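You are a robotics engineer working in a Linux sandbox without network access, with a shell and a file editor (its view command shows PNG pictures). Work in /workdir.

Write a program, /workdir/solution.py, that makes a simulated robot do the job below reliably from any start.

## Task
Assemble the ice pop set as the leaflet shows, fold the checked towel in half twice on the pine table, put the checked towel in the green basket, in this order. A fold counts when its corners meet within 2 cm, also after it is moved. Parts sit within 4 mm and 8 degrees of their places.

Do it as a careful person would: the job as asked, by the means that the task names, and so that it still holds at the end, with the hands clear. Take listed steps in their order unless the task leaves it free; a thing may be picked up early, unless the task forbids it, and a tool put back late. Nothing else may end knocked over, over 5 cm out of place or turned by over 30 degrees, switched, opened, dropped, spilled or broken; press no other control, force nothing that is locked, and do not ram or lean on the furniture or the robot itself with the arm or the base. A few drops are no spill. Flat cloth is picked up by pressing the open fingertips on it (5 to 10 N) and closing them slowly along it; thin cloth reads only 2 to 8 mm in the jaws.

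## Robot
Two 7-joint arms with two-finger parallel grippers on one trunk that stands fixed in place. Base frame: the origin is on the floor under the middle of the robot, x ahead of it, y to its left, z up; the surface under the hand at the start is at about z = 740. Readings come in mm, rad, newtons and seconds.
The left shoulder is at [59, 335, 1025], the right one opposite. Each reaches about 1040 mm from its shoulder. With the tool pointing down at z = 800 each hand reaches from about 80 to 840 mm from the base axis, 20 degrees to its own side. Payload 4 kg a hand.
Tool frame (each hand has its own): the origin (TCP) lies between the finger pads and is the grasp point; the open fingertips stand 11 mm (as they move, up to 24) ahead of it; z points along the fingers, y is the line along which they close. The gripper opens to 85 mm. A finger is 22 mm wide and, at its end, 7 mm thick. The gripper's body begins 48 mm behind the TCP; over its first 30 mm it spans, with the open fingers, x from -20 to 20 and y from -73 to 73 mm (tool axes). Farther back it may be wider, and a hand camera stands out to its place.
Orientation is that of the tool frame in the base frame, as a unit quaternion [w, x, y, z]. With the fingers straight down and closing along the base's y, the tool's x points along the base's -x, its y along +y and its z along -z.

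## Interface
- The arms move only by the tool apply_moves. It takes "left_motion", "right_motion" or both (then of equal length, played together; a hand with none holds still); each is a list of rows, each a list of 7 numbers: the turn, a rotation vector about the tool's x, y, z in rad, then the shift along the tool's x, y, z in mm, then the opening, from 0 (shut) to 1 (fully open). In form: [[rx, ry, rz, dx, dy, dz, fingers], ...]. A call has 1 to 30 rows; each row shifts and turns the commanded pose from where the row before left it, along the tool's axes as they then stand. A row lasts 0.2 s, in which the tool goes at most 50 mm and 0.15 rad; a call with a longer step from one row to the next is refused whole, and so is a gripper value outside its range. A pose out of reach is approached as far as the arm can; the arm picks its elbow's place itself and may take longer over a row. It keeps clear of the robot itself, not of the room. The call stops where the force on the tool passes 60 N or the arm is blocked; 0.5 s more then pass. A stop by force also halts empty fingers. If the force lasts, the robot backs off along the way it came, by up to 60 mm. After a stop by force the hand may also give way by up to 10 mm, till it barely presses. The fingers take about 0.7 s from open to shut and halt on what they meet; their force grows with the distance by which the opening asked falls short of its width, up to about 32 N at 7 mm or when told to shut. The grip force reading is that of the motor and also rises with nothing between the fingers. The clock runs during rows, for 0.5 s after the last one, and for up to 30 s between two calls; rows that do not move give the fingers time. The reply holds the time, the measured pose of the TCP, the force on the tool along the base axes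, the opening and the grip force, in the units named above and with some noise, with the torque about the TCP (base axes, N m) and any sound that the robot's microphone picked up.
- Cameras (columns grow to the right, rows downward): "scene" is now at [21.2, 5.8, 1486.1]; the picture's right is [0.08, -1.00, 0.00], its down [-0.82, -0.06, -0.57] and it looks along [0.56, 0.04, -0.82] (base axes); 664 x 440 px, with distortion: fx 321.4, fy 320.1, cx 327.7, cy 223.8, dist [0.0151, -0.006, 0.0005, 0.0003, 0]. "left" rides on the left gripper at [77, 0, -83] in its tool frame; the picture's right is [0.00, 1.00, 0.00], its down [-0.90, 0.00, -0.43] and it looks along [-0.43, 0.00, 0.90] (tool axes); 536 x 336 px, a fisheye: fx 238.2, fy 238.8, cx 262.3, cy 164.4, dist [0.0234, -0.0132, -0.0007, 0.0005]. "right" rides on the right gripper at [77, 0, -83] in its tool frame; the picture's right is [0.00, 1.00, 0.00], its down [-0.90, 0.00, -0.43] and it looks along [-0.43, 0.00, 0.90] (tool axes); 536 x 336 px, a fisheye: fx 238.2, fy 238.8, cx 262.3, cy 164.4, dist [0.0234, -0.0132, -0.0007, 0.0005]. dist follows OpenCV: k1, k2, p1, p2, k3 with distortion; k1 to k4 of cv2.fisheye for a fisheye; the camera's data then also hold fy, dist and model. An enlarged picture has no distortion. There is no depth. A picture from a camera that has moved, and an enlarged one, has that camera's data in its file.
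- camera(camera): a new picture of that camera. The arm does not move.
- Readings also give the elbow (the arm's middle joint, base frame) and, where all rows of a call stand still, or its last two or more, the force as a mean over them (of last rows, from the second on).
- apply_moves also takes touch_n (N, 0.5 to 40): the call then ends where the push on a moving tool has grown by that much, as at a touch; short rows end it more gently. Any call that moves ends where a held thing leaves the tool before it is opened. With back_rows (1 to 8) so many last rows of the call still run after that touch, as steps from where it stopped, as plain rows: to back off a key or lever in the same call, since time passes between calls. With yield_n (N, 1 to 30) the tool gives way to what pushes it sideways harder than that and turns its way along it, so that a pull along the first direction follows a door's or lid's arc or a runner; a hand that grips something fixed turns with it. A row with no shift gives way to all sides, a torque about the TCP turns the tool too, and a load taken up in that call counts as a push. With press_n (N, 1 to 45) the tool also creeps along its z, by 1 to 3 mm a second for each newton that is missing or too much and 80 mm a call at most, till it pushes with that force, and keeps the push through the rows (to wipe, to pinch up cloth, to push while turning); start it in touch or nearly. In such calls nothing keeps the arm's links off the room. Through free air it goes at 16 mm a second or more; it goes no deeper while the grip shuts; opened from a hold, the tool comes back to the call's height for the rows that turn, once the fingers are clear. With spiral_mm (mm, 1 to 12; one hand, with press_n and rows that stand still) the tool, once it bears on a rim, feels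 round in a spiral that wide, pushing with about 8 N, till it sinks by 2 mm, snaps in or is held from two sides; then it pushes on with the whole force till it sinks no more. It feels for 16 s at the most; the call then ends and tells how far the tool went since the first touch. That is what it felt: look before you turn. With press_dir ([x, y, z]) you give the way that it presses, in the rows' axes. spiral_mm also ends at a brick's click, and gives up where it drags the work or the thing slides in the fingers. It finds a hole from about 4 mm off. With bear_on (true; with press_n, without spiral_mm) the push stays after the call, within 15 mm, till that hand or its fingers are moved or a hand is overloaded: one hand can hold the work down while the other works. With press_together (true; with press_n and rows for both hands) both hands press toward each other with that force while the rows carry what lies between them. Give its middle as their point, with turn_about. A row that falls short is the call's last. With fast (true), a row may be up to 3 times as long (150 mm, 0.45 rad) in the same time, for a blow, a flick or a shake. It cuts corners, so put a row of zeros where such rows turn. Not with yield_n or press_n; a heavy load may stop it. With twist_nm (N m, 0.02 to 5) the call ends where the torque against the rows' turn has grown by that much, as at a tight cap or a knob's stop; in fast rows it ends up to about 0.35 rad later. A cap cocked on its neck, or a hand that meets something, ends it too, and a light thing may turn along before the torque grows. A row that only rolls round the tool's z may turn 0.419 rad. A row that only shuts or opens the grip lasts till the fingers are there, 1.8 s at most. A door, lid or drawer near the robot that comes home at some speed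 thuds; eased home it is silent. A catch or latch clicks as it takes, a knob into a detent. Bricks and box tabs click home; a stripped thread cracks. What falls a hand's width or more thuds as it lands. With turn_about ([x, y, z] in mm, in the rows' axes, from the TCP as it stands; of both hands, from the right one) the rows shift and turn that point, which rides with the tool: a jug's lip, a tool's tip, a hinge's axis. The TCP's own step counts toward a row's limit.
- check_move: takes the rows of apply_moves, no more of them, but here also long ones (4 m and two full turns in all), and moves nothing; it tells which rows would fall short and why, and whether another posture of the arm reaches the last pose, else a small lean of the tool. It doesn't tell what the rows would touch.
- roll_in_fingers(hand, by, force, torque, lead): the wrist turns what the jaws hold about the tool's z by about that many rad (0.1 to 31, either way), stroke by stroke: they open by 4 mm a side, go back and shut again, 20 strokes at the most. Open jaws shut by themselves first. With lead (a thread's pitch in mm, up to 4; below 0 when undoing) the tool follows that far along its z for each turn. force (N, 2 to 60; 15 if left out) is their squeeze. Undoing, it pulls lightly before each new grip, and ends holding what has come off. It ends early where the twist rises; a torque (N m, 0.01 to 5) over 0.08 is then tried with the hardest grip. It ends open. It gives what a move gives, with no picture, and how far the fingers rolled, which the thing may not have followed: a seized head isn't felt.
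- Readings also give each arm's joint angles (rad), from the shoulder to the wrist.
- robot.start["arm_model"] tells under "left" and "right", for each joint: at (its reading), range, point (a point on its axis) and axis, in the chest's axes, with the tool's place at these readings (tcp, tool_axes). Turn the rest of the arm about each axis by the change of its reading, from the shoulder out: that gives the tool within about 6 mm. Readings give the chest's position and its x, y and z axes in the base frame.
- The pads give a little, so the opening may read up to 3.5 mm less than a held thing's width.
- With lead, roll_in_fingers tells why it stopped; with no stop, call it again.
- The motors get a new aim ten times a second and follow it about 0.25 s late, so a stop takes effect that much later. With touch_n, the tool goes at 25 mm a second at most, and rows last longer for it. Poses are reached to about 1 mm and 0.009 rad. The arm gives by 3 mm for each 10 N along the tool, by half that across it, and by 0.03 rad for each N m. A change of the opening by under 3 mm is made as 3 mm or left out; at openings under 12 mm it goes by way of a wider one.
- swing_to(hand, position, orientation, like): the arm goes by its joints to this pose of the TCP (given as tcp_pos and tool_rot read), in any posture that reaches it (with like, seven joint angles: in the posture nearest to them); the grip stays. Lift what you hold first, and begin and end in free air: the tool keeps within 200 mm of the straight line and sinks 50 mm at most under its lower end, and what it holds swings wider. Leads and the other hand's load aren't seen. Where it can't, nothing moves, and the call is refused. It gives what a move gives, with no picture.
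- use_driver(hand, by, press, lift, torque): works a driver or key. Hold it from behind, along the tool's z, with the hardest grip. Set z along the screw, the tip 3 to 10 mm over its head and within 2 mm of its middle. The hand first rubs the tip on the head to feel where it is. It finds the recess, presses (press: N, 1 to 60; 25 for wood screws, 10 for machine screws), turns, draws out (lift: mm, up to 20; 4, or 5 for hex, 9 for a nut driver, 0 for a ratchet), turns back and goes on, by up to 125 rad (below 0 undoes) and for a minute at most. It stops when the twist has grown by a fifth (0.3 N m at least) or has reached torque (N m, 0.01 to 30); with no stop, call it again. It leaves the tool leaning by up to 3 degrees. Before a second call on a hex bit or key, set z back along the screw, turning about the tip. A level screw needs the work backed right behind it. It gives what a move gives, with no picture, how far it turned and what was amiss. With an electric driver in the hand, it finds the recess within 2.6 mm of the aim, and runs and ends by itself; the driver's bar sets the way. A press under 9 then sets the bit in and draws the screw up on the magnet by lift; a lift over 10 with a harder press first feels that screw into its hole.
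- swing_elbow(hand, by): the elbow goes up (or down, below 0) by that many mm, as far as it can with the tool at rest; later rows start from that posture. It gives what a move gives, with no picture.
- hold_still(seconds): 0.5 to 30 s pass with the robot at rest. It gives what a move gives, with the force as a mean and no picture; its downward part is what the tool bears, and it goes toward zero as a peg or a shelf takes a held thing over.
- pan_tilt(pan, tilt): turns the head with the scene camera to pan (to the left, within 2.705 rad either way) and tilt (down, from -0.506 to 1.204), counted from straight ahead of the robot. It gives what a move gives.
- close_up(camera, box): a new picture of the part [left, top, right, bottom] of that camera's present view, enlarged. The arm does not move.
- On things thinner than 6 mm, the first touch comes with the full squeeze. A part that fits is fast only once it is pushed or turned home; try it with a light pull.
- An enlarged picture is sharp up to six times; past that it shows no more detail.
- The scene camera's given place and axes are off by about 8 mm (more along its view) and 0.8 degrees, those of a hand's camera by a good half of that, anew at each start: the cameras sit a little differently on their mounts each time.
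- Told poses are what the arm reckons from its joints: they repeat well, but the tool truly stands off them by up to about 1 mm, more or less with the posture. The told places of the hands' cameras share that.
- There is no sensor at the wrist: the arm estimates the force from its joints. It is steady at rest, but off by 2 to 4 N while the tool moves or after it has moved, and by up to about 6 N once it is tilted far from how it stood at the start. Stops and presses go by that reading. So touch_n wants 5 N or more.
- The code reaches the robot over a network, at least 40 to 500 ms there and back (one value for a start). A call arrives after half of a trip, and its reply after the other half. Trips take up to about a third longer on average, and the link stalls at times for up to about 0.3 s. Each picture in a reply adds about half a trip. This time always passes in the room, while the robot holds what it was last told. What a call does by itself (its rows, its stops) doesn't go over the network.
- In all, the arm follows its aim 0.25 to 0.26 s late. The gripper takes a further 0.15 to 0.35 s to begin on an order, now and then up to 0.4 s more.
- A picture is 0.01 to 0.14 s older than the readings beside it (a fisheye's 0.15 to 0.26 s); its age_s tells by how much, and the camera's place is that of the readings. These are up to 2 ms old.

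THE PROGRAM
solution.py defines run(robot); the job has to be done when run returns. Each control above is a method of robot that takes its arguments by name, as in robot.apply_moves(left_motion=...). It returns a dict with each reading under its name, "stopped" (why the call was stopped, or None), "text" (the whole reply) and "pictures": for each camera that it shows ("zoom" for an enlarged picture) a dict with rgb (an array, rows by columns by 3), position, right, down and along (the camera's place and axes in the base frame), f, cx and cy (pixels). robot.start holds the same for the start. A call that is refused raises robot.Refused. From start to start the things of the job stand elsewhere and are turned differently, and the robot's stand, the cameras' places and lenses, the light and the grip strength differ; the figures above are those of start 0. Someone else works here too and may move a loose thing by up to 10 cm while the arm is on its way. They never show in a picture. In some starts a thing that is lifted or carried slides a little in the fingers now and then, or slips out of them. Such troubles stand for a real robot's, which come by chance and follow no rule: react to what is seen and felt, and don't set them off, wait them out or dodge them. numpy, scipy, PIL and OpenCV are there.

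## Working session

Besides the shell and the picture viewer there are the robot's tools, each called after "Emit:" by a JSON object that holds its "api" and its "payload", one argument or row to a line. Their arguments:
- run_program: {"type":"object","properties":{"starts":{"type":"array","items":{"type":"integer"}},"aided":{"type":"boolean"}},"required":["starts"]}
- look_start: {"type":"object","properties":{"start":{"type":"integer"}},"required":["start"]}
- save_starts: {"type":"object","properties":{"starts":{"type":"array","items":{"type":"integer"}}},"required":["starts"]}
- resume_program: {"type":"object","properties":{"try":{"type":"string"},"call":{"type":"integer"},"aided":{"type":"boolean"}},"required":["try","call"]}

Start 0 reads:
time_s: 0.0
left_tcp_pos: [484.8, 575.3, 1009.2]
left_tool_rot: [0.002, -0.005, 1.0, -0.002]
left_ft_force: [0.0, 0.0, 0.0]
left_moment: [0.0, 0.0, 0.0]
left_gripper_width: 85.1
left_grip_force: 0.0
left_joint angles: [-0.199, 0.487, 0.531, 1.391, -0.251, 1.33, -2.412]
left_elbow: [254.1, 376.0, 1395.1]
right_tcp_pos: [376.0, 18.4, 989.4]
right_tool_rot: [0.0, 0.0, 1.0, 0.001]
right_ft_force: [0.0, 0.0, 0.0]
right_moment: [0.0, 0.0, 0.0]
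right_gripper_width: 85.1
right_grip_force: 0.1
right_joint angles: [0.792, 0.431, -0.058, 1.494, 0.024, 1.216, 2.288]
right_elbow: [187.1, -209.0, 1407.0]
chest position: [0.2, -0.1, 1025.0]
chest axes: [[1.0, 0.0004, 0.0], [-0.0004, 1.0, 0.0], [0.0, 0.0, 1.0]]
head pan, tilt: [0.075, 0.969]
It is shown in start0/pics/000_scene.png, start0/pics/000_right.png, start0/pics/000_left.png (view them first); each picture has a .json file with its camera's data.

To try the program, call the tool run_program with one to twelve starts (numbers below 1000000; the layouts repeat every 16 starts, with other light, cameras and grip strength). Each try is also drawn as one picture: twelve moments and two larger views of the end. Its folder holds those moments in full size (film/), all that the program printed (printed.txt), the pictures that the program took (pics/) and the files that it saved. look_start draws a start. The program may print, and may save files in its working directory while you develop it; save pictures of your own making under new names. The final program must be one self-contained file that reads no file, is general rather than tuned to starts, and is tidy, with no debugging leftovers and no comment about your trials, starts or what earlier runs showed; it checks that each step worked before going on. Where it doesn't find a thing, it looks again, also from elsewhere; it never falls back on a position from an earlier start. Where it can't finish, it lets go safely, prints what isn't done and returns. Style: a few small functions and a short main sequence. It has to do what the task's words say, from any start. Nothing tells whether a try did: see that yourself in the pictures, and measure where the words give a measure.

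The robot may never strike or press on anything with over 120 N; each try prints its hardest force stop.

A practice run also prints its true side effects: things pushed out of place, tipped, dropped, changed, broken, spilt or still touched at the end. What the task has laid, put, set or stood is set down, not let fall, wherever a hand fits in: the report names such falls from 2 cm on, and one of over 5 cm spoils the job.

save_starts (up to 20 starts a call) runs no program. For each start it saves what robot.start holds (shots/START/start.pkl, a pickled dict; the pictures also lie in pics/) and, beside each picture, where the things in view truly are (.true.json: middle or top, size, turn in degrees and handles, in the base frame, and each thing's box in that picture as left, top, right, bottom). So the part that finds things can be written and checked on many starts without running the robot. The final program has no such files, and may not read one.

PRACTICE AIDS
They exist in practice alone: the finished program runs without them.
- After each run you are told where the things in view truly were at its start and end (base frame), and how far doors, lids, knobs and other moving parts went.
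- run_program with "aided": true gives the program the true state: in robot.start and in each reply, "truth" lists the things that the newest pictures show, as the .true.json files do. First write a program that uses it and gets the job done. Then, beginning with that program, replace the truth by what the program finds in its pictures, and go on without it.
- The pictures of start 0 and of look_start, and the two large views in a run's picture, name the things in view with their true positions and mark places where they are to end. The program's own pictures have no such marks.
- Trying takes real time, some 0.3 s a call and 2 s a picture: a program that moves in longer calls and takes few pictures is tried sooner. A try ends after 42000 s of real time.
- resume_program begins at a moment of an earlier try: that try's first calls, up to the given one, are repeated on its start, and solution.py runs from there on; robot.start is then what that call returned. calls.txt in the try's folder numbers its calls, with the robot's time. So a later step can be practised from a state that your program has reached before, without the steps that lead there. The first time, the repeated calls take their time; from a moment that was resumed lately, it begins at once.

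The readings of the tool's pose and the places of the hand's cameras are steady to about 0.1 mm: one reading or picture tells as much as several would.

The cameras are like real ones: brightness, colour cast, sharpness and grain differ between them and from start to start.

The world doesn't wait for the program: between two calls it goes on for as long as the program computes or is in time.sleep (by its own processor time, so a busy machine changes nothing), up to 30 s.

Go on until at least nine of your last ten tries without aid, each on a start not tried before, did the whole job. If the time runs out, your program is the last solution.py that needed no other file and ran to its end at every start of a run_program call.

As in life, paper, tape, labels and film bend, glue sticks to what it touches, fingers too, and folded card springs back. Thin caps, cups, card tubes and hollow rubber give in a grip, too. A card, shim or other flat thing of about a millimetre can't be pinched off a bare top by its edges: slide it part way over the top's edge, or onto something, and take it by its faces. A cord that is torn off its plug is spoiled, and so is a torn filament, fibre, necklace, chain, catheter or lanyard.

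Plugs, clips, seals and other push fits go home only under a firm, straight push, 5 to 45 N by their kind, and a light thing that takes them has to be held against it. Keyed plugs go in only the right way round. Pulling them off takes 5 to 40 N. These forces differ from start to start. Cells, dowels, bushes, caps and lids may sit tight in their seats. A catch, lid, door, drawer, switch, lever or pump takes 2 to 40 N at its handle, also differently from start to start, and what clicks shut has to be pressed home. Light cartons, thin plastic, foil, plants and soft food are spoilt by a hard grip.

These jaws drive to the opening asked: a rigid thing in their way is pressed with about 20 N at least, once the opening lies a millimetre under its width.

```bash
cd /workdir; ls -laR . | head -50; cat start0/pics/*.json; nproc; free -g; python3 -c "import cv2, scipy, numpy; print(cv2.__version__, scipy.__version__, numpy.__version__)"; pip list 2>/dev/null
```

```text
.:
total 16
drwxr-xr-x  4 agent agent 4096 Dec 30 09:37 .
drwxr-xr-x 22 root  root  4096 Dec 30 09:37 ..
drwxr-xr-x  2 agent agent 4096 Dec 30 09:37 pics
drwxr-xr-x  3 agent agent 4096 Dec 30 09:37 start0

./pics:
total 8
drwxr-xr-x 2 agent agent 4096 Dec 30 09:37 .
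drwxr-xr-x 4 agent agent 4096 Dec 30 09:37 ..

./start0:
total 12
drwxr-xr-x 3 agent agent 4096 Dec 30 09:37 .
drwxr-xr-x 4 agent agent 4096 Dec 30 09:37 ..
drwxr-xr-x 2 agent agent 4096 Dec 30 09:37 pics

./start0/pics:
total 984
drwxr-xr-x 2 agent agent   4096 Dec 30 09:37 .
drwxr-xr-x 3 agent agent   4096 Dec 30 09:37 ..
-rw-r--r-- 1 agent agent    273 Jan  1  1970 000_left.json
-rw-r--r-- 1 agent agent 297960 Jan  1  1970 000_left.png
-rw-r--r-- 1 agent agent    266 Jan  1  1970 000_right.json
-rw-r--r-- 1 agent agent 283752 Jan  1  1970 000_right.png
-rw-r--r-- 1 agent agent    268 Jan  1  1970 000_scene.json
-rw-r--r-- 1 agent agent 399686 Jan  1  1970 000_scene.png
{"position": [407.3, 574.6, 1091.4], "right": [-0.0091, 0.9999, -0.0029], "down": [0.9023, 0.0095, 0.431], "along": [0.4311, 0.0013, -0.9023], "f": 238.2, "cx": 262.3, "cy": 164.4, "fy": 238.8, "dist": [0.0234, -0.0132, -0.0007, 0.0005], "model": "fisheye", "age_s": 0.208}{"position": [299.2, 18.1, 1072.7], "right": [0.0015, 1.0, 0.002], "down": [0.9033, -0.0022, 0.429], "along": [0.429, 0.0011, -0.9033], "f": 238.2, "cx": 262.3, "cy": 164.4, "fy": 238.8, "dist": [0.0234, -0.0132, -0.0007, 0.0005], "model": "fisheye", "age_s": 0.217}{"position": [21.2, 5.8, 1486.1], "right": [0.0752, -0.9972, 0.0], "down": [-0.8222, -0.062, -0.5658], "along": [0.5641, 0.0426, -0.8246], "f": 321.4, "cx": 327.7, "cy": 223.8, "fy": 320.1, "dist": [0.0151, -0.006, 0.0005, 0.0003, 0], "model": "radial", "age_s": 0.05}2
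               total        used        free      shared  buff/cache   available
Mem:               3           0           3           0           0           3
Swap:              0           0           0
4.12.0 1.16.1 2.3.5
```

View /workdir/start0/pics/000_scene.png

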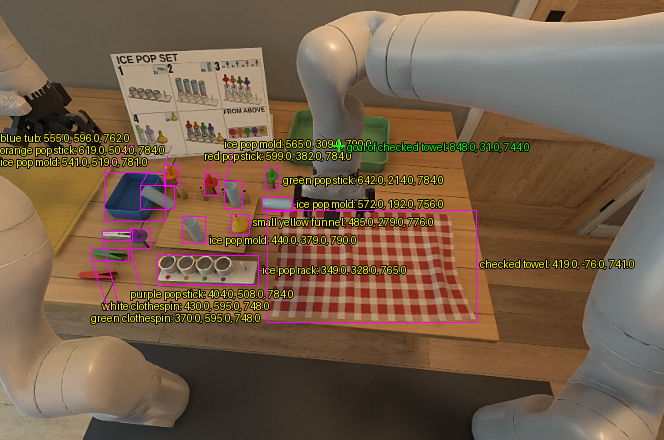

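View /workdir/start0/pics/000_right.png

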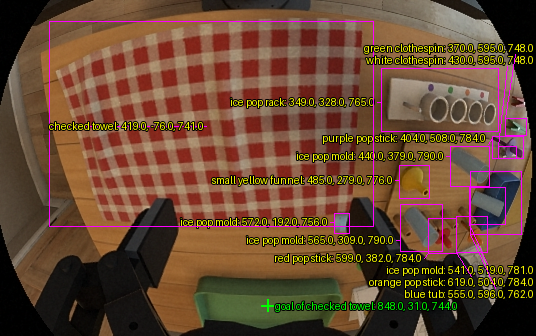

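View /workdir/start0/pics/000_left.png

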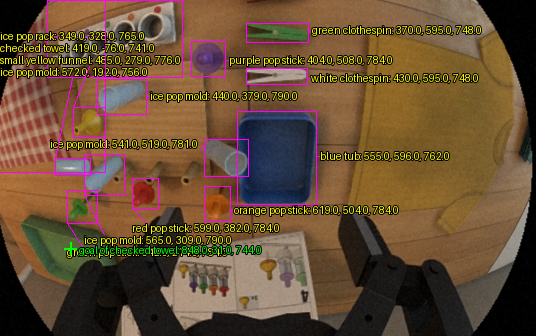

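Emit:
{"api": "save_starts", "payload": {
  "starts": [0,1,2,3,4,5,6,7,8,9,10,11,12,13,14,15]
}}

```text
shots/0: start.pkl, pics/000_scene.true.json, pics/000_right.true.json, pics/000_left.true.json
shots/1: start.pkl, pics/000_scene.true.json, pics/000_right.true.json, pics/000_left.true.json
shots/2: start.pkl, pics/000_scene.true.json, pics/000_right.true.json, pics/000_left.true.json
shots/3: start.pkl, pics/000_scene.true.json, pics/000_right.true.json, pics/000_left.true.json
shots/4: start.pkl, pics/000_scene.true.json, pics/000_right.true.json, pics/000_left.true.json
shots/5: start.pkl, pics/000_scene.true.json, pics/000_right.true.json, pics/000_left.true.json
shots/6: start.pkl, pics/000_scene.true.json, pics/000_right.true.json, pics/000_left.true.json
shots/7: start.pkl, pics/000_scene.true.json, pics/000_right.true.json, pics/000_left.true.json
shots/8: start.pkl, pics/000_scene.true.json, pics/000_right.true.json, pics/000_left.true.json
shots/9: start.pkl, pics/000_scene.true.json, pics/000_right.true.json, pics/000_left.true.json
shots/10: start.pkl, pics/000_scene.true.json, pics/000_right.true.json, pics/000_left.true.json
shots/11: start.pkl, pics/000_scene.true.json, pics/000_right.true.json, pics/000_left.true.json
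shots/12: start.pkl, pics/000_scene.true.json, pics/000_right.true.json, pics/000_left.true.json
shots/13: start.pkl, pics/000_scene.true.json, pics/000_right.true.json, pics/000_left.true.json
shots/14: start.pkl, pics/000_scene.true.json, pics/000_right.true.json, pics/000_left.true.json
shots/15: start.pkl, pics/000_scene.true.json, pics/000_right.true.json, pics/000_left.true.json
```

```bash
cd /workdir; ls -R shots/0; cat shots/0/pics/000_scene.true.json; echo; python3 -c "
import pickle
s=pickle.load(open('shots/0/start.pkl','rb'))
for k,v in s.items():
    if k=='pictures':
        for c,p in v.items(): print(c,{a:(b if a!='rgb' else b.shape) for a,b in p.items()})
    else: print(k,repr(v))
"
```

```text
shots/0:
pics
start.pkl

shots/0/pics:
000_left.json
000_left.png
000_left.true.json
000_right.json
000_right.png
000_right.true.json
000_scene.json
000_scene.png
000_scene.true.json
{"time_s": 0.0, "things": [{"name": "ice pop rack", "centre": [349.0, 328.0, 765.0], "size": [240.0, 64.0, 51.0], "yaw": -87.0, "tilt": 0, "foot_top_z": [740.0, 791.0], "box": [157, 255, 258, 285]}, {"name": "ice pop mold", "centre": [440.0, 379.0, 790.0], "size": [33.0, 33.0, 80.0], "yaw": 166.0, "tilt": 0, "foot_top_z": [750.0, 830.0], "box": [182, 216, 205, 243]}, {"name": "red pop stick", "centre": [599.0, 382.0, 784.0], "size": [40.0, 39.0, 89.0], "yaw": -156.0, "tilt": 0, "foot_top_z": [740.0, 829.0], "box": [204, 173, 218, 195]}, {"name": "ice pop mold", "centre": [541.0, 519.0, 781.0], "size": [33.0, 33.0, 80.0], "yaw": 151.0, "tilt": 34, "foot_top_z": [735.0, 827.0], "box": [140, 185, 174, 209]}, {"name": "orange pop stick", "centre": [619.0, 504.0, 784.0], "size": [40.0, 39.0, 89.0], "yaw": -91.0, "tilt": 0, "foot_top_z": [740.0, 829.0], "box": [164, 165, 179, 186]}, {"name":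 "ice pop mold", "centre": [565.0, 309.0, 790.0], "size": [33.0, 33.0, 80.0], "yaw": -104.0, "tilt": 0, "foot_top_z": [750.0, 830.0], "box": [224, 181, 242, 208]}, {"name": "green pop stick", "centre": [642.0, 214.0, 784.0], "size": [40.0, 39.0, 89.0], "yaw": 94.0, "tilt": 0, "foot_top_z": [740.0, 829.0], "box": [265, 167, 279, 189]}, {"name": "ice pop mold", "centre": [572.0, 192.0, 756.0], "size": [33.0, 33.0, 80.0], "yaw": 174.0, "tilt": 89, "foot_top_z": [736.0, 777.0], "box": [262, 197, 292, 211]}, {"name": "purple pop stick", "centre": [404.0, 508.0, 784.0], "size": [40.0, 39.0, 89.0], "yaw": -136.0, "tilt": 0, "foot_top_z": [740.0, 829.0], "box": [130, 228, 150, 248]}, {"name": "small yellow funnel", "centre": [485.0, 279.0, 776.0], "size": [44.0, 44.0, 52.0], "yaw": -14.0, "tilt": 0, "foot_top_z": [750.0, 802.0], "box": [231, 214, 249, 234]}, {"name": "checked towel", "centre": [419.0, -76.0, 741.0], "corners": [[246.0, 158.0, 741.0], [285.0, -331.0, 744.0], [591.0, -312.0, 741.0], [560.0, 180.0, 741.0]], "top_z": 756.0, "own_corners": [[246.0, 158.0, 741.0], [285.0, -331.0, 744.0], [591.0, -312.0, 741.0], [560.0, 180.0, 741.0]], "lies_open": 0.98, "box": [267, 210, 476, 322]}, {"name": "pine table", "top": [660.0, 555.0, 740.0], "size": [1860.0, 830.0], "yaw": 90.0}, {"name": "towel basket", "top": [848.0, 31.0, 744.0], "size": [314.0, 214.0], "yaw": -93.0}, {"name": "blue tub", "centre": [555.0, 596.0, 762.0], "size": [110.0, 140.0, 45.0], "yaw": -90.0, "tilt": 0, "foot_top_z": [740.0, 785.0], "box": [104, 172, 165, 221]}, {"name": "white clothespin", "centre": [430.0, 595.0, 748.0], "size": [84.0, 20.0, 16.0], "yaw": -87.0, "tilt": 0, "foot_top_z": [740.0, 756.0], "box": [102, 231, 132, 240]}, {"name": "green clothespin", "centre": [370.0, 595.0, 748.0], "size":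 [84.0, 20.0, 16.0], "yaw": -95.0, "tilt": 0, "foot_top_z": [740.0, 756.0], "box": [91, 248, 128, 261]}]}
stopped None
text 'time_s: 0.0\nleft_tcp_pos: [484.8, 575.3, 1009.2]\nleft_tool_rot: [0.002, -0.005, 1.0, -0.002]\nleft_ft_force: [0.0, 0.0, 0.0]\nleft_moment: [0.0, 0.0, 0.0]\nleft_gripper_width: 85.1\nleft_grip_force: 0.0\nleft_joint angles: [-0.199, 0.487, 0.531, 1.391, -0.251, 1.33, -2.412]\nleft_elbow: [254.1, 376.0, 1395.1]\nright_tcp_pos: [376.0, 18.4, 989.4]\nright_tool_rot: [0.0, 0.0, 1.0, 0.001]\nright_ft_force: [0.0, 0.0, 0.0]\nright_moment: [0.0, 0.0, 0.0]\nright_gripper_width: 85.1\nright_grip_force: 0.1\nright_joint angles: [0.792, 0.431, -0.058, 1.494, 0.024, 1.216, 2.288]\nright_elbow: [187.1, -209.0, 1407.0]\nchest position: [0.2, -0.1, 1025.0]\nchest axes: [[1.0, 0.0004, 0.0], [-0.0004, 1.0, 0.0], [0.0, 0.0, 1.0]]\nhead pan, tilt: [0.075, 0.969]'
time_s 0.0
left_tcp_pos [484.8, 575.3, 1009.2]
left_tool_rot [0.002, -0.005, 1.0, -0.002]
left_ft_force [0.0, 0.0, 0.0]
left_moment [0.0, 0.0, 0.0]
left_gripper_width 85.1
left_grip_force 0.0
left_joint angles [-0.199, 0.487, 0.531, 1.391, -0.251, 1.33, -2.412]
left_elbow [254.1, 376.0, 1395.1]
right_tcp_pos [376.0, 18.4, 989.4]
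right_tool_rot [0.0, 0.0, 1.0, 0.001]
right_ft_force [0.0, 0.0, 0.0]
right_moment [0.0, 0.0, 0.0]
right_gripper_width 85.1
right_grip_force 0.1
right_joint angles [0.792, 0.431, -0.058, 1.494, 0.024, 1.216, 2.288]
right_elbow [187.1, -209.0, 1407.0]
chest position [0.2, -0.1, 1025.0]
chest axes [[1.0, 0.0004, 0.0], [-0.0004, 1.0, 0.0], [0.0, 0.0, 1.0]]
head pan, tilt [0.075, 0.969]
scene {'position': array([  21.2,    5.8, 1486.1]), 'right': array([ 0.0752, -0.9972,  0.    ]), 'down': array([-0.8222, -0.062 , -0.5658]), 'along': array([ 0.5641,  0.0426, -0.8246]), 'f': 321.4, 'cx': 327.7, 'cy': 223.8, 'fy': 320.1, 'dist': array([ 0.0151, -0.006 ,  0.0005,  0.0003,  0.    ]), 'model': 'radial', 'age_s': 0.05, 'rgb': (440, 664, 3)}
right {'position': array([ 299.2,   18.1, 1072.7]), 'right': array([0.0015, 1.    , 0.002 ]), 'down': array([ 0.9033, -0.0022,  0.429 ]), 'along': array([ 0.429 ,  0.0011, -0.9033]), 'f': 238.2, 'cx': 262.3, 'cy': 164.4, 'fy': 238.8, 'dist': array([ 0.0234, -0.0132, -0.0007,  0.0005]), 'model': 'fisheye', 'age_s': 0.217, 'rgb': (336, 536, 3)}
left {'position': array([ 407.3,  574.6, 1091.4]), 'right': array([-0.0091,  0.9999, -0.0029]), 'down': array([0.9023, 0.0095, 0.431 ]), 'along': array([ 0.4311,  0.0013, -0.9023]), 'f': 238.2, 'cx': 262.3, 'cy': 164.4, 'fy': 238.8, 'dist': array([ 0.0234, -0.0132, -0.0007,  0.0005]), 'model': 'fisheye', 'age_s': 0.208, 'rgb': (336, 536, 3)}
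arm_model {'left': {'at': [-0.19932, 0.48625, 0.53145, 1.3919, -0.2508, 1.32942, -2.4117], 'range': [[-3.05433, 3.05433], [-2.19911, 2.19911], [-3.05433, 3.05433], [0.03491, 2.53073], [-3.05433, 3.05433], [-2.04204, 2.04204], [-3.05433, 3.05433]], 'point': [[60.0, 330.0, -128.4], [58.9, 335.3, 0.0], [154.0, 361.0, 186.0], [254.3, 375.6, 370.5], [407.8, 507.1, 319.2], [484.0, 576.2, 293.9], [484.6, 575.5, 126.4]], 'axis': [[0.0, 0.0, -1.0], [-0.198, 0.9802, 0.0], [0.458, 0.0925, 0.8841], [-0.6099, 0.7563, 0.2368], [0.718, 0.6538, -0.239], [-0.6741, 0.7386, -0.0044], [0.003, -0.0033, -1.0]], 'slides': [False, False, False, False, False, False, False], 'tcp': [485.0, 575.1, -15.6], 'tool_axes': [[-1.0, -0.0098, -0.0029], [-0.0098, 0.9999, -0.0033], [0.003, -0.0033, -1.0]]}, 'right': {'at': [0.7929, 0.43057, -0.05725, 1.49313, 0.02496, 1.21702, 2.2876], 'range': [[-3.05433, 3.05433], [-2.19911, 2.19911], [-3.05433, 3.05433], [0.03491, 2.53073], [-3.05433, 3.05433], [-2.04204, 2.04204], [-3.05433, 3.05433]], 'point': [[60.0, -330.0, -128.4], [63.8, -333.8, 0.0], [130.0, -275.7, 191.2], [186.9, -208.9, 382.5], [310.7, -57.2, 310.7], [375.9, 17.8, 274.2], [375.9, 18.2, 106.7]], 'axis': [[0.0, 0.0, 1.0], [-0.7123, 0.7018, 0.0], [-0.293, -0.2974, -0.9087], [-0.7476, 0.6637, 0.0239], [-0.6169, -0.7074, 0.345], [-0.7535, 0.6574, 0.0004], [-0.0006, -0.0014, 1.0]], 'slides': [False, False, False, False, False, False, False], 'tcp': [376.0, 18.4, -35.3], 'tool_axes': [[-1.0, 0.0006, -0.0006], [0.0006, 1.0, 0.0014], [0.0006, 0.0014, -1.0]]}}
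```

```bash
cd /workdir; python3 -c "
import pickle, numpy as np, cv2
ims=[]
for i in range(16):
    s=pickle.load(open(f'shots/{i}/start.pkl','rb'))
    im=s['pictures']['scene']['rgb'][:,:,::-1].copy()
    cv2.putText(im,str(i),(5,25),0,0.8,(0,255,255),2)
    print(im.shape)
    ims.append(cv2.resize(im,(664,440)))
for k in range(4):
    a=ims[4*k:4*k+4]
    cv2.imwrite(f'pics/m{k}.png',np.vstack([np.hstack(a[:2]),np.hstack(a[2:])]))
"
```

```text
(440, 664, 3)
(440, 664, 3)
(440, 664, 3)
(440, 664, 3)
(440, 664, 3)
(440, 664, 3)
(440, 664, 3)
(440, 664, 3)
(440, 664, 3)
(440, 664, 3)
(440, 664, 3)
(440, 664, 3)
(440, 664, 3)
(440, 664, 3)
(440, 664, 3)
(440, 664, 3)
```

View /workdir/pics/m0.png

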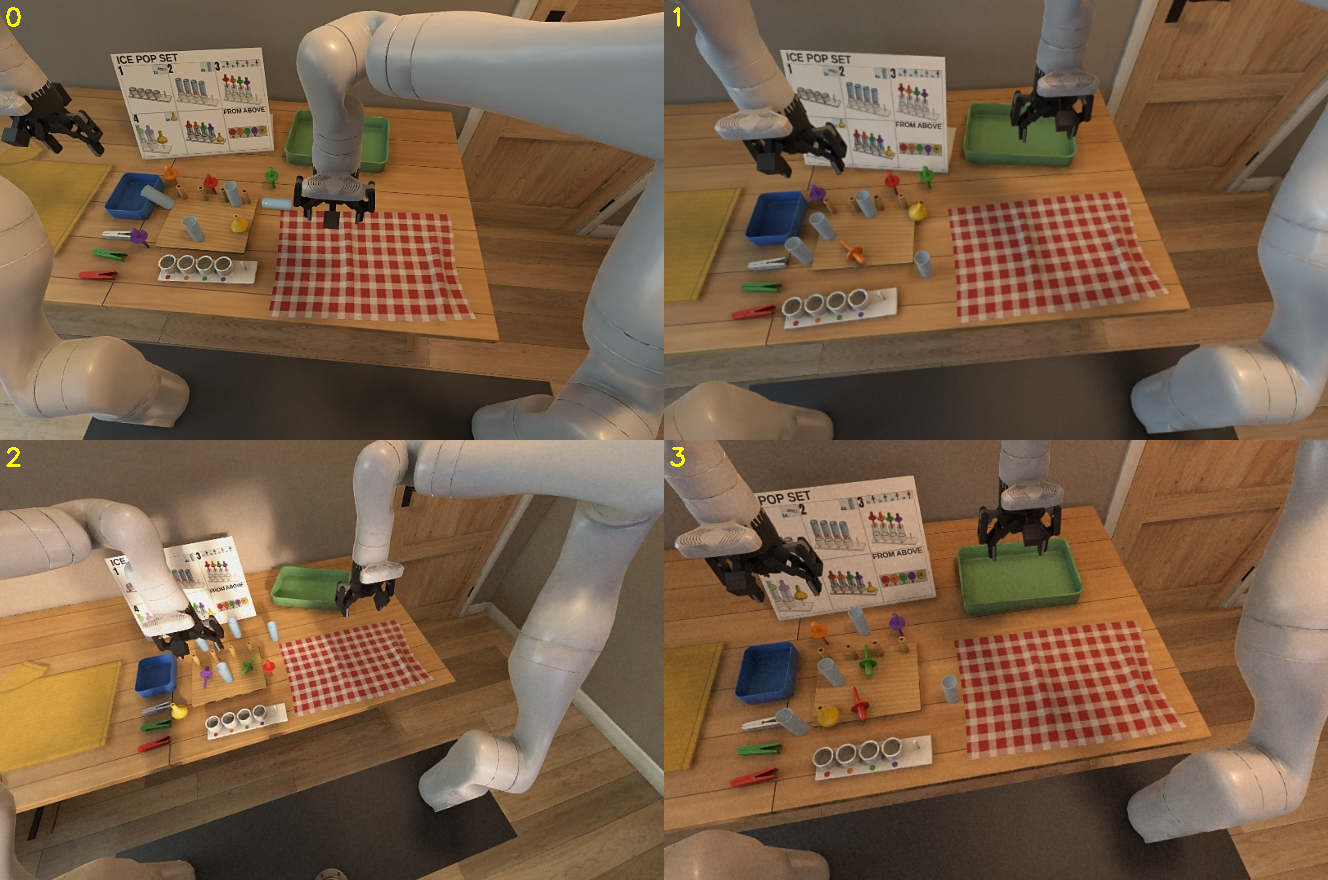

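View /workdir/pics/m1.png

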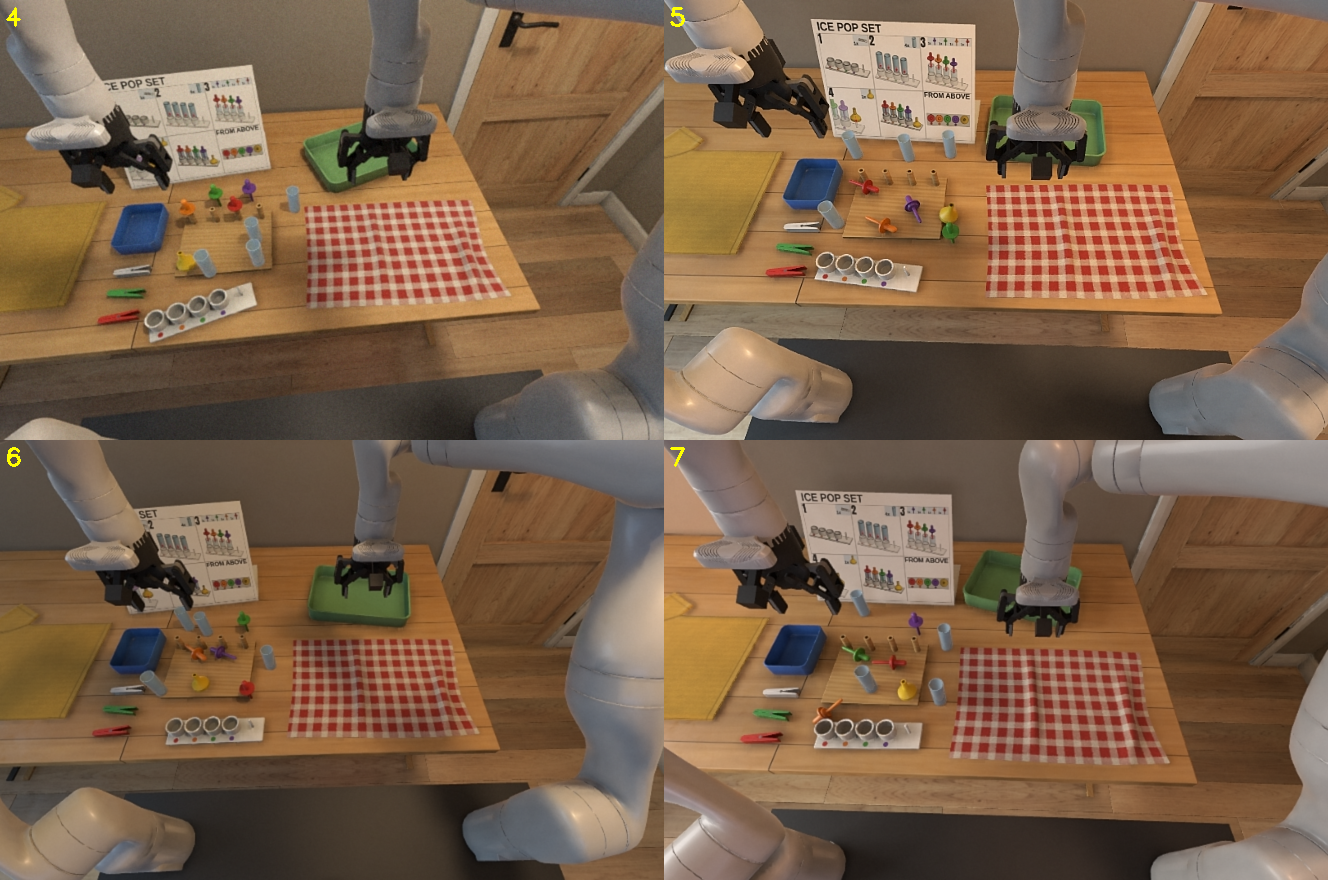

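View /workdir/pics/m2.png

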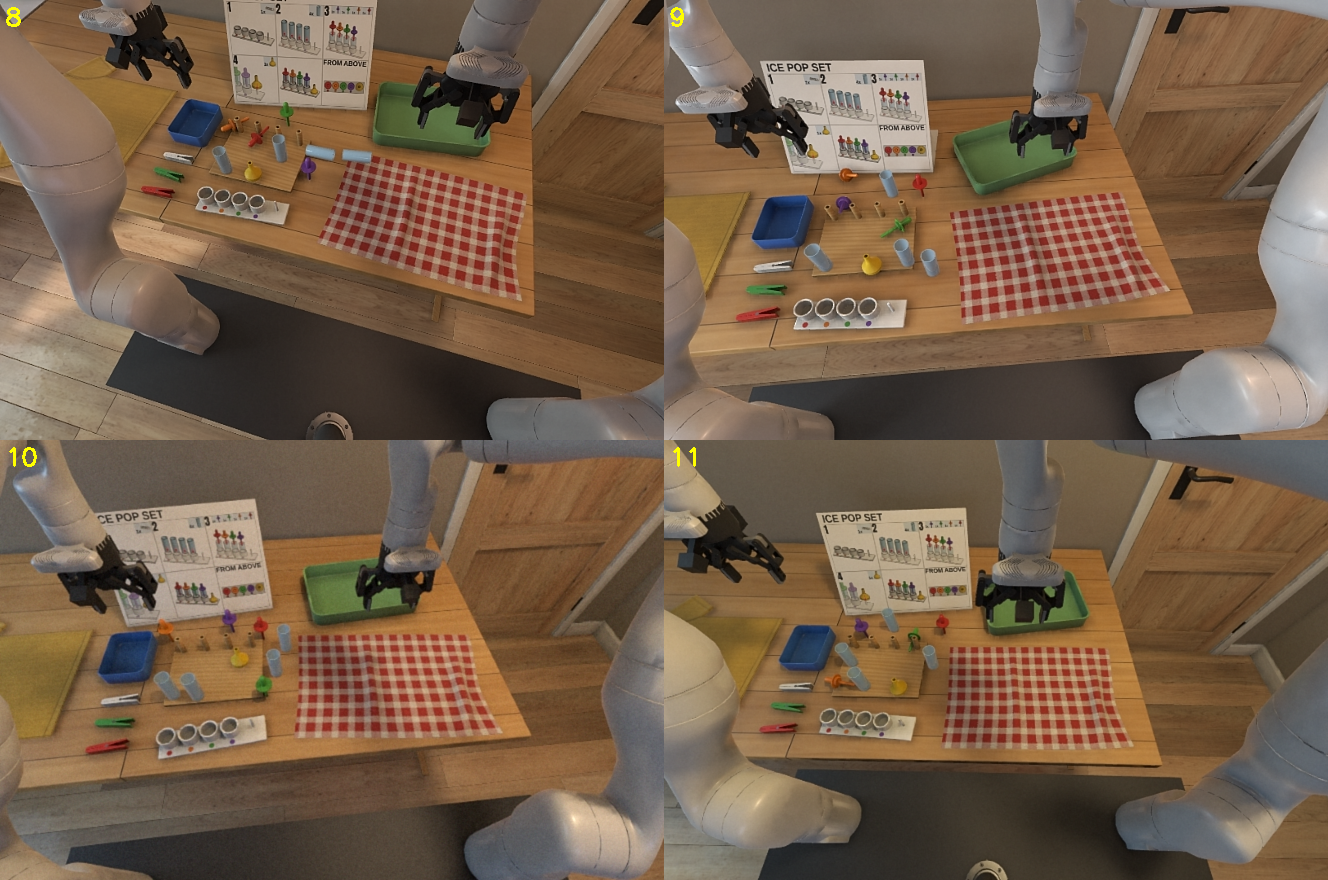

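View /workdir/pics/m3.png

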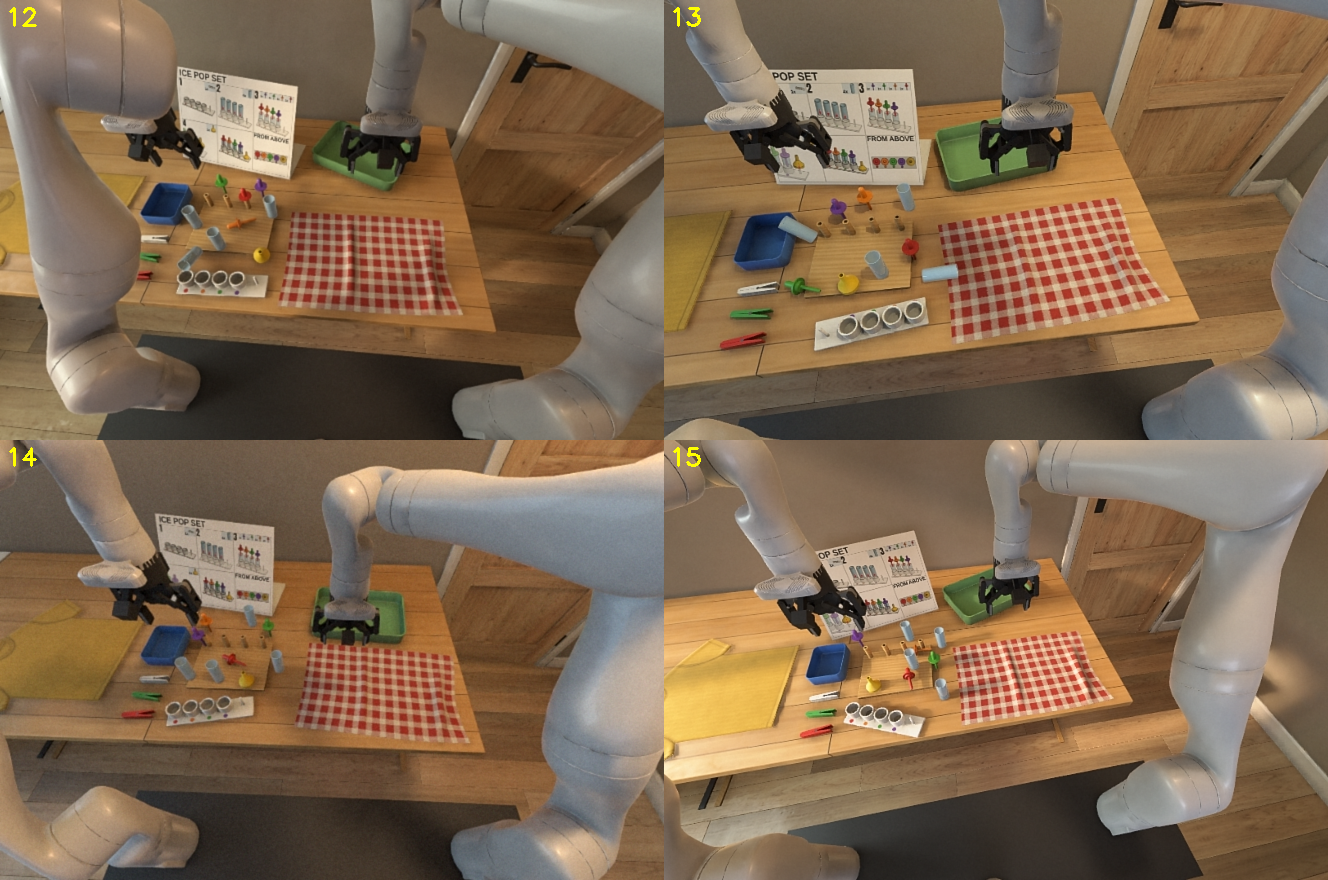

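```bash
cd /workdir; cat > truth.py <<'E'
import json,glob,pickle,sys
for i in range(16):
    seen={}
    for c in ['scene','left','right']:
        for t in json.load(open(f'shots/{i}/pics/000_{c}.true.json'))['things']:
            k=(t['name'],tuple(t.get('centre',t.get('top'))))
            seen[k]=t
    s=pickle.load(open(f'shots/{i}/start.pkl','rb'))
    print('==',i,s['left_tcp_pos'],s['right_tcp_pos'],s['head pan, tilt'],s['pictures']['scene']['position'],s['pictures']['scene']['f'],s['pictures']['left']['f'], s['chest position'])
    for k,t in sorted(seen.items()):
        if 'clothespin' in k[0] or 'shirt' in k[0].lower(): continue
        if 'towel' in k[0] and 'corners' in t: print('   towel',[[int(a) for a in c[:2]] for c in t['corners']],t['top_z'])
        else: print('  ',k[0].replace('pop ','').replace('ice ',''),[int(a) for a in k[1]],int(t.get('yaw')),t.get('tilt'),t.get('foot_top_z') if t.get('tilt') else '')
E
python3 truth.py
```

```text
== 0 [484.8, 575.3, 1009.2] [376.0, 18.4, 989.4] [0.075, 0.969] [  21.2    5.8 1486.1] 321.4 238.2 [0.2, -0.1, 1025.0]
   blue tub [555, 596, 762] -90 0 
   towel [[246, 158], [285, -331], [591, -312], [560, 180]] 756.0
   green stick [642, 214, 784] 94 0 
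   mold [440, 379, 790] 166 0 
   mold [541, 519, 781] 151 34 [735.0, 827.0]
   mold [565, 309, 790] -104 0 
   mold [572, 192, 756] 174 89 [736.0, 777.0]
   rack [349, 328, 765] -87 0 
   orange stick [619, 504, 784] -91 0 
   pine table [660, 555, 740] 90 None 
   purple stick [404, 508, 784] -136 0 
   red stick [599, 382, 784] -156 0 
   small yellow funnel [485, 279, 776] -14 0 
   towel basket [848, 31, 744] -93 None 
== 1 [465.7, 280.1, 1026.1] [519.7, -158.7, 1027.9] [-0.098, 0.99] [  19.6   -7.4 1484.5] 339.8 238.2 [-0.0, -0.1, 1024.8]
   blue tub [555, 495, 762] -90 0 
   towel [[248, 49], [278, -440], [585, -427], [563, 65]] 756.0
   drying board [500, 270, 771] -90 0 
   green stick [640, 114, 784] 66 0 
   mold [378, 116, 780] 138 0 
   mold [440, 407, 780] -75 0 
   mold [498, 361, 790] 28 0 
   mold [558, 265, 790] -58 0 
   rack [307, 303, 765] -87 0 
   orange stick [438, 292, 769] -46 90 [750.0, 789.0]
   pine table [660, 455, 740] 90 None 
   purple stick [600, 392, 784] 140 0 
   red stick [627, 205, 784] 101 0 
   small yellow funnel [550, 136, 772] 109 21 [738.0, 807.0]
   towel basket [812, -161, 744] -98 None 
== 2 [514.6, 175.2, 985.0] [480.4, -253.9, 1034.3] [-0.286, 0.935] [  20.6  -22.5 1488.8] 256.4 238.2 [0.0, 0.1, 1024.8]
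   towel [[373, -18], [367, -508], [674, -517], [688, -24]] 756.0
   drying board [600, 170, 771] -90 0 
   green stick [605, 90, 769] -130 90 [750.0, 789.0]
   mold [572, 168, 790] -124 0 
   mold [719, -17, 780] -30 0 
   mold [750, 244, 780] 81 0 
   mold [781, 120, 780] -37 0 
   rack [406, 126, 765] -92 0 
   orange stick [730, 179, 784] 86 0 
   pine table [760, 355, 740] 90 None 
   purple stick [592, 237, 769] 83 90 [750.0, 789.0]
   red stick [552, 25, 784] -161 0 
   small yellow funnel [501, 329, 766] -177 0 
   towel basket [948, -230, 744] -115 None 
== 3 [473.3, 266.9, 1042.8] [524.6, -140.6, 1026.5] [-0.18, 1.03] [  16.   -13.2 1481.6] 349.1 238.2 [-0.0, 0.1, 1024.9]
   blue tub [505, 445, 762] -90 0 
   towel [[225, 11], [219, -479], [526, -488], [540, 5]] 756.0
   drying board [450, 220, 771] -90 0 
   green basket [719, -198, 765] -92 0 
   green stick [498, 216, 769] -83 90 [750.0, 789.0]
   mold [356, 365, 780] 13 0 
   mold [378, 27, 780] 172 0 
   mold [460, 287, 790] 135 0 
   mold [610, 233, 780] -69 0 
   rack [264, 204, 765] -91 0 
   orange stick [584, 325, 784] 105 0 
   pine table [610, 405, 740] 90 None 
   purple stick [578, 137, 784] 82 0 
   red stick [386, 233, 769] -73 90 [750.0, 789.0]
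   small yellow funnel [371, 303, 776] -7 0 
   towel basket [719, -198, 744] -92 None 
== 4 [460.3, 288.6, 1067.5] [440.3, -132.5, 1070.0] [-0.098, 0.941] [  23.1   -7.7 1488.4] 332.0 238.2 [0.1, 0.0, 1024.7]
   towel [[327, -471], [634, -486], [657, 7], [343, 19]] 756.0
   drying board [550, 220, 771] -90 0 
   green stick [684, 250, 784] -167 0 
   mold [459, 251, 790] 4 0 
   mold [476, 132, 790] 108 0 
   mold [545, 140, 790] -105 0 
   mold [651, 34, 780] -34 0 
   rack [359, 257, 765] -74 0 
   orange stick [622, 313, 798] -90 0 
   pine table [710, 405, 740] 90 None 
   purple stick [694, 158, 784] 6 0 
   red stick [622, 189, 798] -90 0 
   small yellow funnel [489, 313, 776] -21 0 
   towel basket [849, -189, 744] -69 None 
== 5 [419.4, 345.6, 1085.6] [373.5, -45.1, 1048.3] [0.021, 1.04] [  16.4    1.5 1480.8] 344.2 238.2 [-0.1, 0.0, 1024.8]
   towel [[262, 34], [282, -455], [589, -449], [577, 44]] 756.0
   drying board [500, 270, 771] -90 0 
   green stick [400, 118, 784] -79 0 
   mold [446, 413, 780] -53 0 
   mold [670, 266, 780] -139 0 
   mold [677, 417, 780] 156 0 
   mold [686, 149, 780] 141 0 
   rack [314, 304, 765] -96 0 
   orange stick [432, 294, 769] -25 90 [750.0, 789.0]
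   pine table [660, 455, 740] 90 None 
   purple stick [477, 220, 769] 120 90 [750.0, 789.0]
   red stick [547, 361, 769] -20 90 [750.0, 789.0]
   small yellow funnel [473, 130, 771] 45 16 [738.0, 805.0]
   towel basket [766, -121, 744] -94 None 
== 6 [445.2, 312.2, 1057.5] [534.4, -95.9, 995.8] [-0.038, 0.976] [  21.    -2.9 1485.6] 298.3 238.2 [0.2, 0.1, 1024.9]
   towel [[284, 102], [281, -388], [588, -395], [599, 98]] 756.0
   drying board [498, 332, 771] -90 0 
   green basket [767, -122, 765] -98 0 
   green stick [640, 244, 784] 37 0 
   mold [423, 451, 790] 40 0 
   mold [505, 160, 780] -37 0 
   mold [637, 369, 780] 91 0 
   mold [660, 431, 780] 47 0 
   rack [307, 282, 765] -89 0 
   orange stick [541, 379, 769] -38 90 [750.0, 789.0]
   pine table [660, 505, 740] 90 None 
   purple stick [534, 296, 769] 155 90 [750.0, 789.0]
   red stick [400, 205, 784] 105 0 
   small yellow funnel [441, 347, 776] 0 0 
   towel basket [767, -122, 744] -98 None 
== 7 [427.5, 336.3, 1060.5] [455.9, -61.8, 981.4] [0.023, 0.96] [  22.1    1.8 1486.8] 331.6 238.2 [0.1, -0.1, 1024.8]
   towel [[278, 112], [282, -378], [589, -381], [593, 112]] 756.0
   drying board [500, 320, 771] -90 0 
   green stick [543, 382, 769] -25 90 [750.0, 789.0]
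   mold [423, 149, 780] -29 0 
   mold [448, 324, 790] 123 0 
   mold [594, 150, 780] 157 0 
   mold [714, 410, 780] 112 0 
   rack [326, 301, 765] -89 0 
   orange stick [376, 406, 763] -118 114 [719.0, 807.0]
   pine table [660, 505, 740] 90 None 
   purple stick [636, 234, 784] -21 0 
   red stick [516, 288, 769] 1 90 [750.0, 789.0]
   small yellow funnel [439, 231, 776] 69 0 
   towel basket [817, -65, 744] -107 None 
== 8 [491.6, 511.5, 1023.2] [454.6, -69.9, 1077.5] [0.267, 1.073] [  13.6   19.1 1474.2] 331.9 238.2 [-0.1, 0.0, 1024.9]
   blue tub [605, 595, 762] -90 0 
   towel [[316, -349], [623, -363], [646, 129], [332, 141]] 756.0
   green stick [690, 337, 784] 155 0 
   mold [476, 444, 790] -90 0 
   mold [556, 310, 790] -139 0 
   mold [602, 210, 756] 180 89 [739.0, 773.0]
   mold [616, 107, 757] -171 89 [734.0, 781.0]
   rack [378, 357, 765] -85 0 
   orange stick [628, 479, 769] -131 90 [750.0, 789.0]
   pine table [710, 555, 740] 90 None 
   purple stick [515, 216, 784] -177 0 
   red stick [602, 394, 769] -108 90 [750.0, 789.0]
   small yellow funnel [481, 367, 776] 29 0 
   towel basket [809, -70, 744] -84 None 
== 9 [540.1, 376.0, 1020.0] [521.5, -152.0, 996.7] [-0.073, 0.981] [  20.4   -5.6 1485.2] 331.9 238.2 [-0.1, 0.0, 1024.8]
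   blue tub [555, 495, 762] -90 0 
   towel [[254, 44], [297, -444], [603, -423], [568, 69]] 756.0
   drying board [493, 280, 771] -89 0 
   green stick [509, 204, 769] 36 90 [750.0, 789.0]
   mold [392, 111, 780] -79 0 
   mold [418, 171, 790] 134 0 
   mold [420, 368, 790] 171 0 
   mold [648, 231, 780] 115 0 
   rack [297, 289, 765] -93 0 
   orange stick [709, 358, 763] 111 115 [720.0, 807.0]
   pine table [660, 455, 740] 90 None 
   purple stick [599, 355, 763] 109 114 [721.0, 805.0]
   red stick [632, 144, 784] -145 0 
   small yellow funnel [412, 257, 776] 52 0 
   towel basket [768, -128, 744] -71 None 
== 10 [535.4, 327.6, 1008.3] [506.9, -195.7, 991.4] [-0.108, 0.951] [  22.2   -8.4 1487.6] 334.9 238.2 [-0.0, -0.0, 1024.6]
   blue tub [605, 445, 762] -90 0 
   towel [[302, -461], [608, -490], [655, 0], [341, 28]] 756.0
   drying board [550, 220, 771] -90 0 
   green stick [461, 90, 784] -20 0 
   mold [473, 259, 790] -159 0 
   mold [482, 318, 790] -55 0 
   mold [531, 64, 780] 122 0 
   mold [613, 37, 780] -177 0 
   rack [363, 212, 765] -85 0 
   orange stick [668, 353, 784] 172 0 
   pine table [710, 405, 740] 90 None 
   purple stick [687, 185, 784] 173 0 
   red stick [651, 99, 784] -171 0 
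   small yellow funnel [572, 160, 776] 64 0 
   towel basket [804, -199, 744] -85 None 
== 11 [480.1, 487.4, 1058.0] [373.6, -44.7, 1075.8] [0.016, 1.014] [1.8300e+01 1.2000e+00 1.4827e+03] 287.3 238.2 [0.2, -0.1, 1024.7]
   blue tub [505, 545, 762] -90 0 
   towel [[220, 124], [234, -366], [541, -363], [534, 131]] 756.0
   green stick [547, 243, 759] 85 90 [740.0, 779.0]
   mold [386, 354, 790] 23 0 
   mold [463, 409, 790] -123 0 
   mold [466, 174, 780] -126 0 
   mold [602, 317, 780] -52 0 
   rack [276, 319, 765] -93 0 
   orange stick [389, 417, 769] 170 90 [750.0, 789.0]
   pine table [610, 505, 740] 90 None 
   purple stick [565, 393, 784] -128 0 
   red stick [587, 152, 784] 134 0 
   small yellow funnel [382, 258, 776] -90 0 
   towel basket [709, -132, 744] -81 None 
== 12 [493.4, 385.7, 1012.8] [454.2, -69.6, 1075.4] [0.07, 0.976] [  20.8    5.4 1485.5] 283.4 238.2 [-0.2, -0.0, 1024.8]
   blue tub [555, 545, 762] -90 0 
   towel [[259, 141], [275, -349], [582, -344], [573, 150]] 756.0
   drying board [500, 320, 771] -90 0 
   green stick [634, 385, 784] -127 0 
   mold [366, 401, 773] -75 59 [734.0, 812.0]
   mold [421, 338, 790] 21 0 
   mold [489, 431, 790] 101 0 
   mold [550, 207, 790] -163 0 
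   rack [306, 298, 765] -88 0 
   orange stick [498, 290, 769] -154 90 [750.0, 789.0]
   pine table [660, 505, 740] 90 None 
   purple stick [628, 254, 784] -78 0 
   red stick [572, 289, 798] -90 0 
   small yellow funnel [395, 209, 772] 78 17 [738.0, 806.0]
   towel basket [847, -77, 744] -114 None 
== 13 [537.8, 299.6, 1023.4] [446.5, -108.2, 1055.1] [-0.119, 0.949] [  22.3   -9.4 1487.6] 350.5 238.2 [-0.1, 0.0, 1024.8]
   blue tub [555, 496, 762] -90 0 
   towel [[252, 58], [291, -431], [597, -412], [566, 80]] 756.0
   drying board [489, 266, 771] -91 0 
   green stick [418, 389, 759] 161 90 [733.0, 786.0]
   leaflet [833, 312, 873] -98 0 
   mold [415, 76, 757] 88 88 [739.0, 775.0]
   mold [434, 212, 790] 114 0 
   mold [567, 417, 781] -3 37 [737.0, 824.0]
   mold [636, 155, 780] -162 0 
   rack [319, 228, 765] 97 0 
   orange stick [641, 259, 784] -93 0 
   pine table [660, 455, 740] 90 None 
   purple stick [612, 322, 784] 63 0 
   red stick [470, 138, 784] 71 0 
   small yellow funnel [413, 287, 776] -45 0 
   towel basket [801, -102, 744] -80 None 
== 14 [430.1, 332.6, 1074.1] [458.8, -29.9, 994.4] [0.03, 0.956] [  22.4    2.3 1487.1] 280.4 238.2 [0.1, -0.0, 1024.8]
   towel [[314, -391], [620, -415], [657, 77], [343, 98]] 756.0
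   drying board [550, 320, 771] -90 0 
   green stick [679, 215, 784] 169 0 
   mold [489, 345, 790] 76 0 
   mold [495, 436, 790] 50 0 
   mold [540, 166, 780] -55 0 
   mold [736, 290, 780] 147 0 
   rack [382, 342, 765] -80 0 
   orange stick [691, 430, 784] -84 0 
   pine table [710, 505, 740] 90 None 
   purple stick [616, 428, 798] -5 7 [751.0, 844.0]
   red stick [548, 308, 769] 157 90 [750.0, 789.0]
   small yellow funnel [482, 258, 776] -90 0 
   towel basket [779, -96, 744] -94 None 
== 15 [483.1, 247.8, 1075.0] [523.7, -144.8, 1034.5] [-0.169, 0.937] [  22.5  -13.4 1488.6] 263.0 238.2 [-0.1, 0.0, 1024.7]
   towel [[355, 22], [359, -468], [666, -470], [669, 23]] 756.0
   drying board [600, 220, 771] -90 0 
   green stick [586, 84, 784] -149 0 
   mold [467, 67, 780] -4 0 
   mold [599, 159, 790] -134 0 
   mold [690, 59, 780] 100 0 
   mold [745, 178, 780] -146 0 
   rack [414, 252, 765] -112 0 
   orange stick [656, 140, 769] 176 90 [750.0, 789.0]
   pine table [760, 405, 740] 90 None 
   purple stick [736, 350, 784] 109 0 
   red stick [538, 172, 769] 100 90 [750.0, 789.0]
   small yellow funnel [540, 291, 776] -47 0 
   towel basket [930, -151, 744] -67 None 
```

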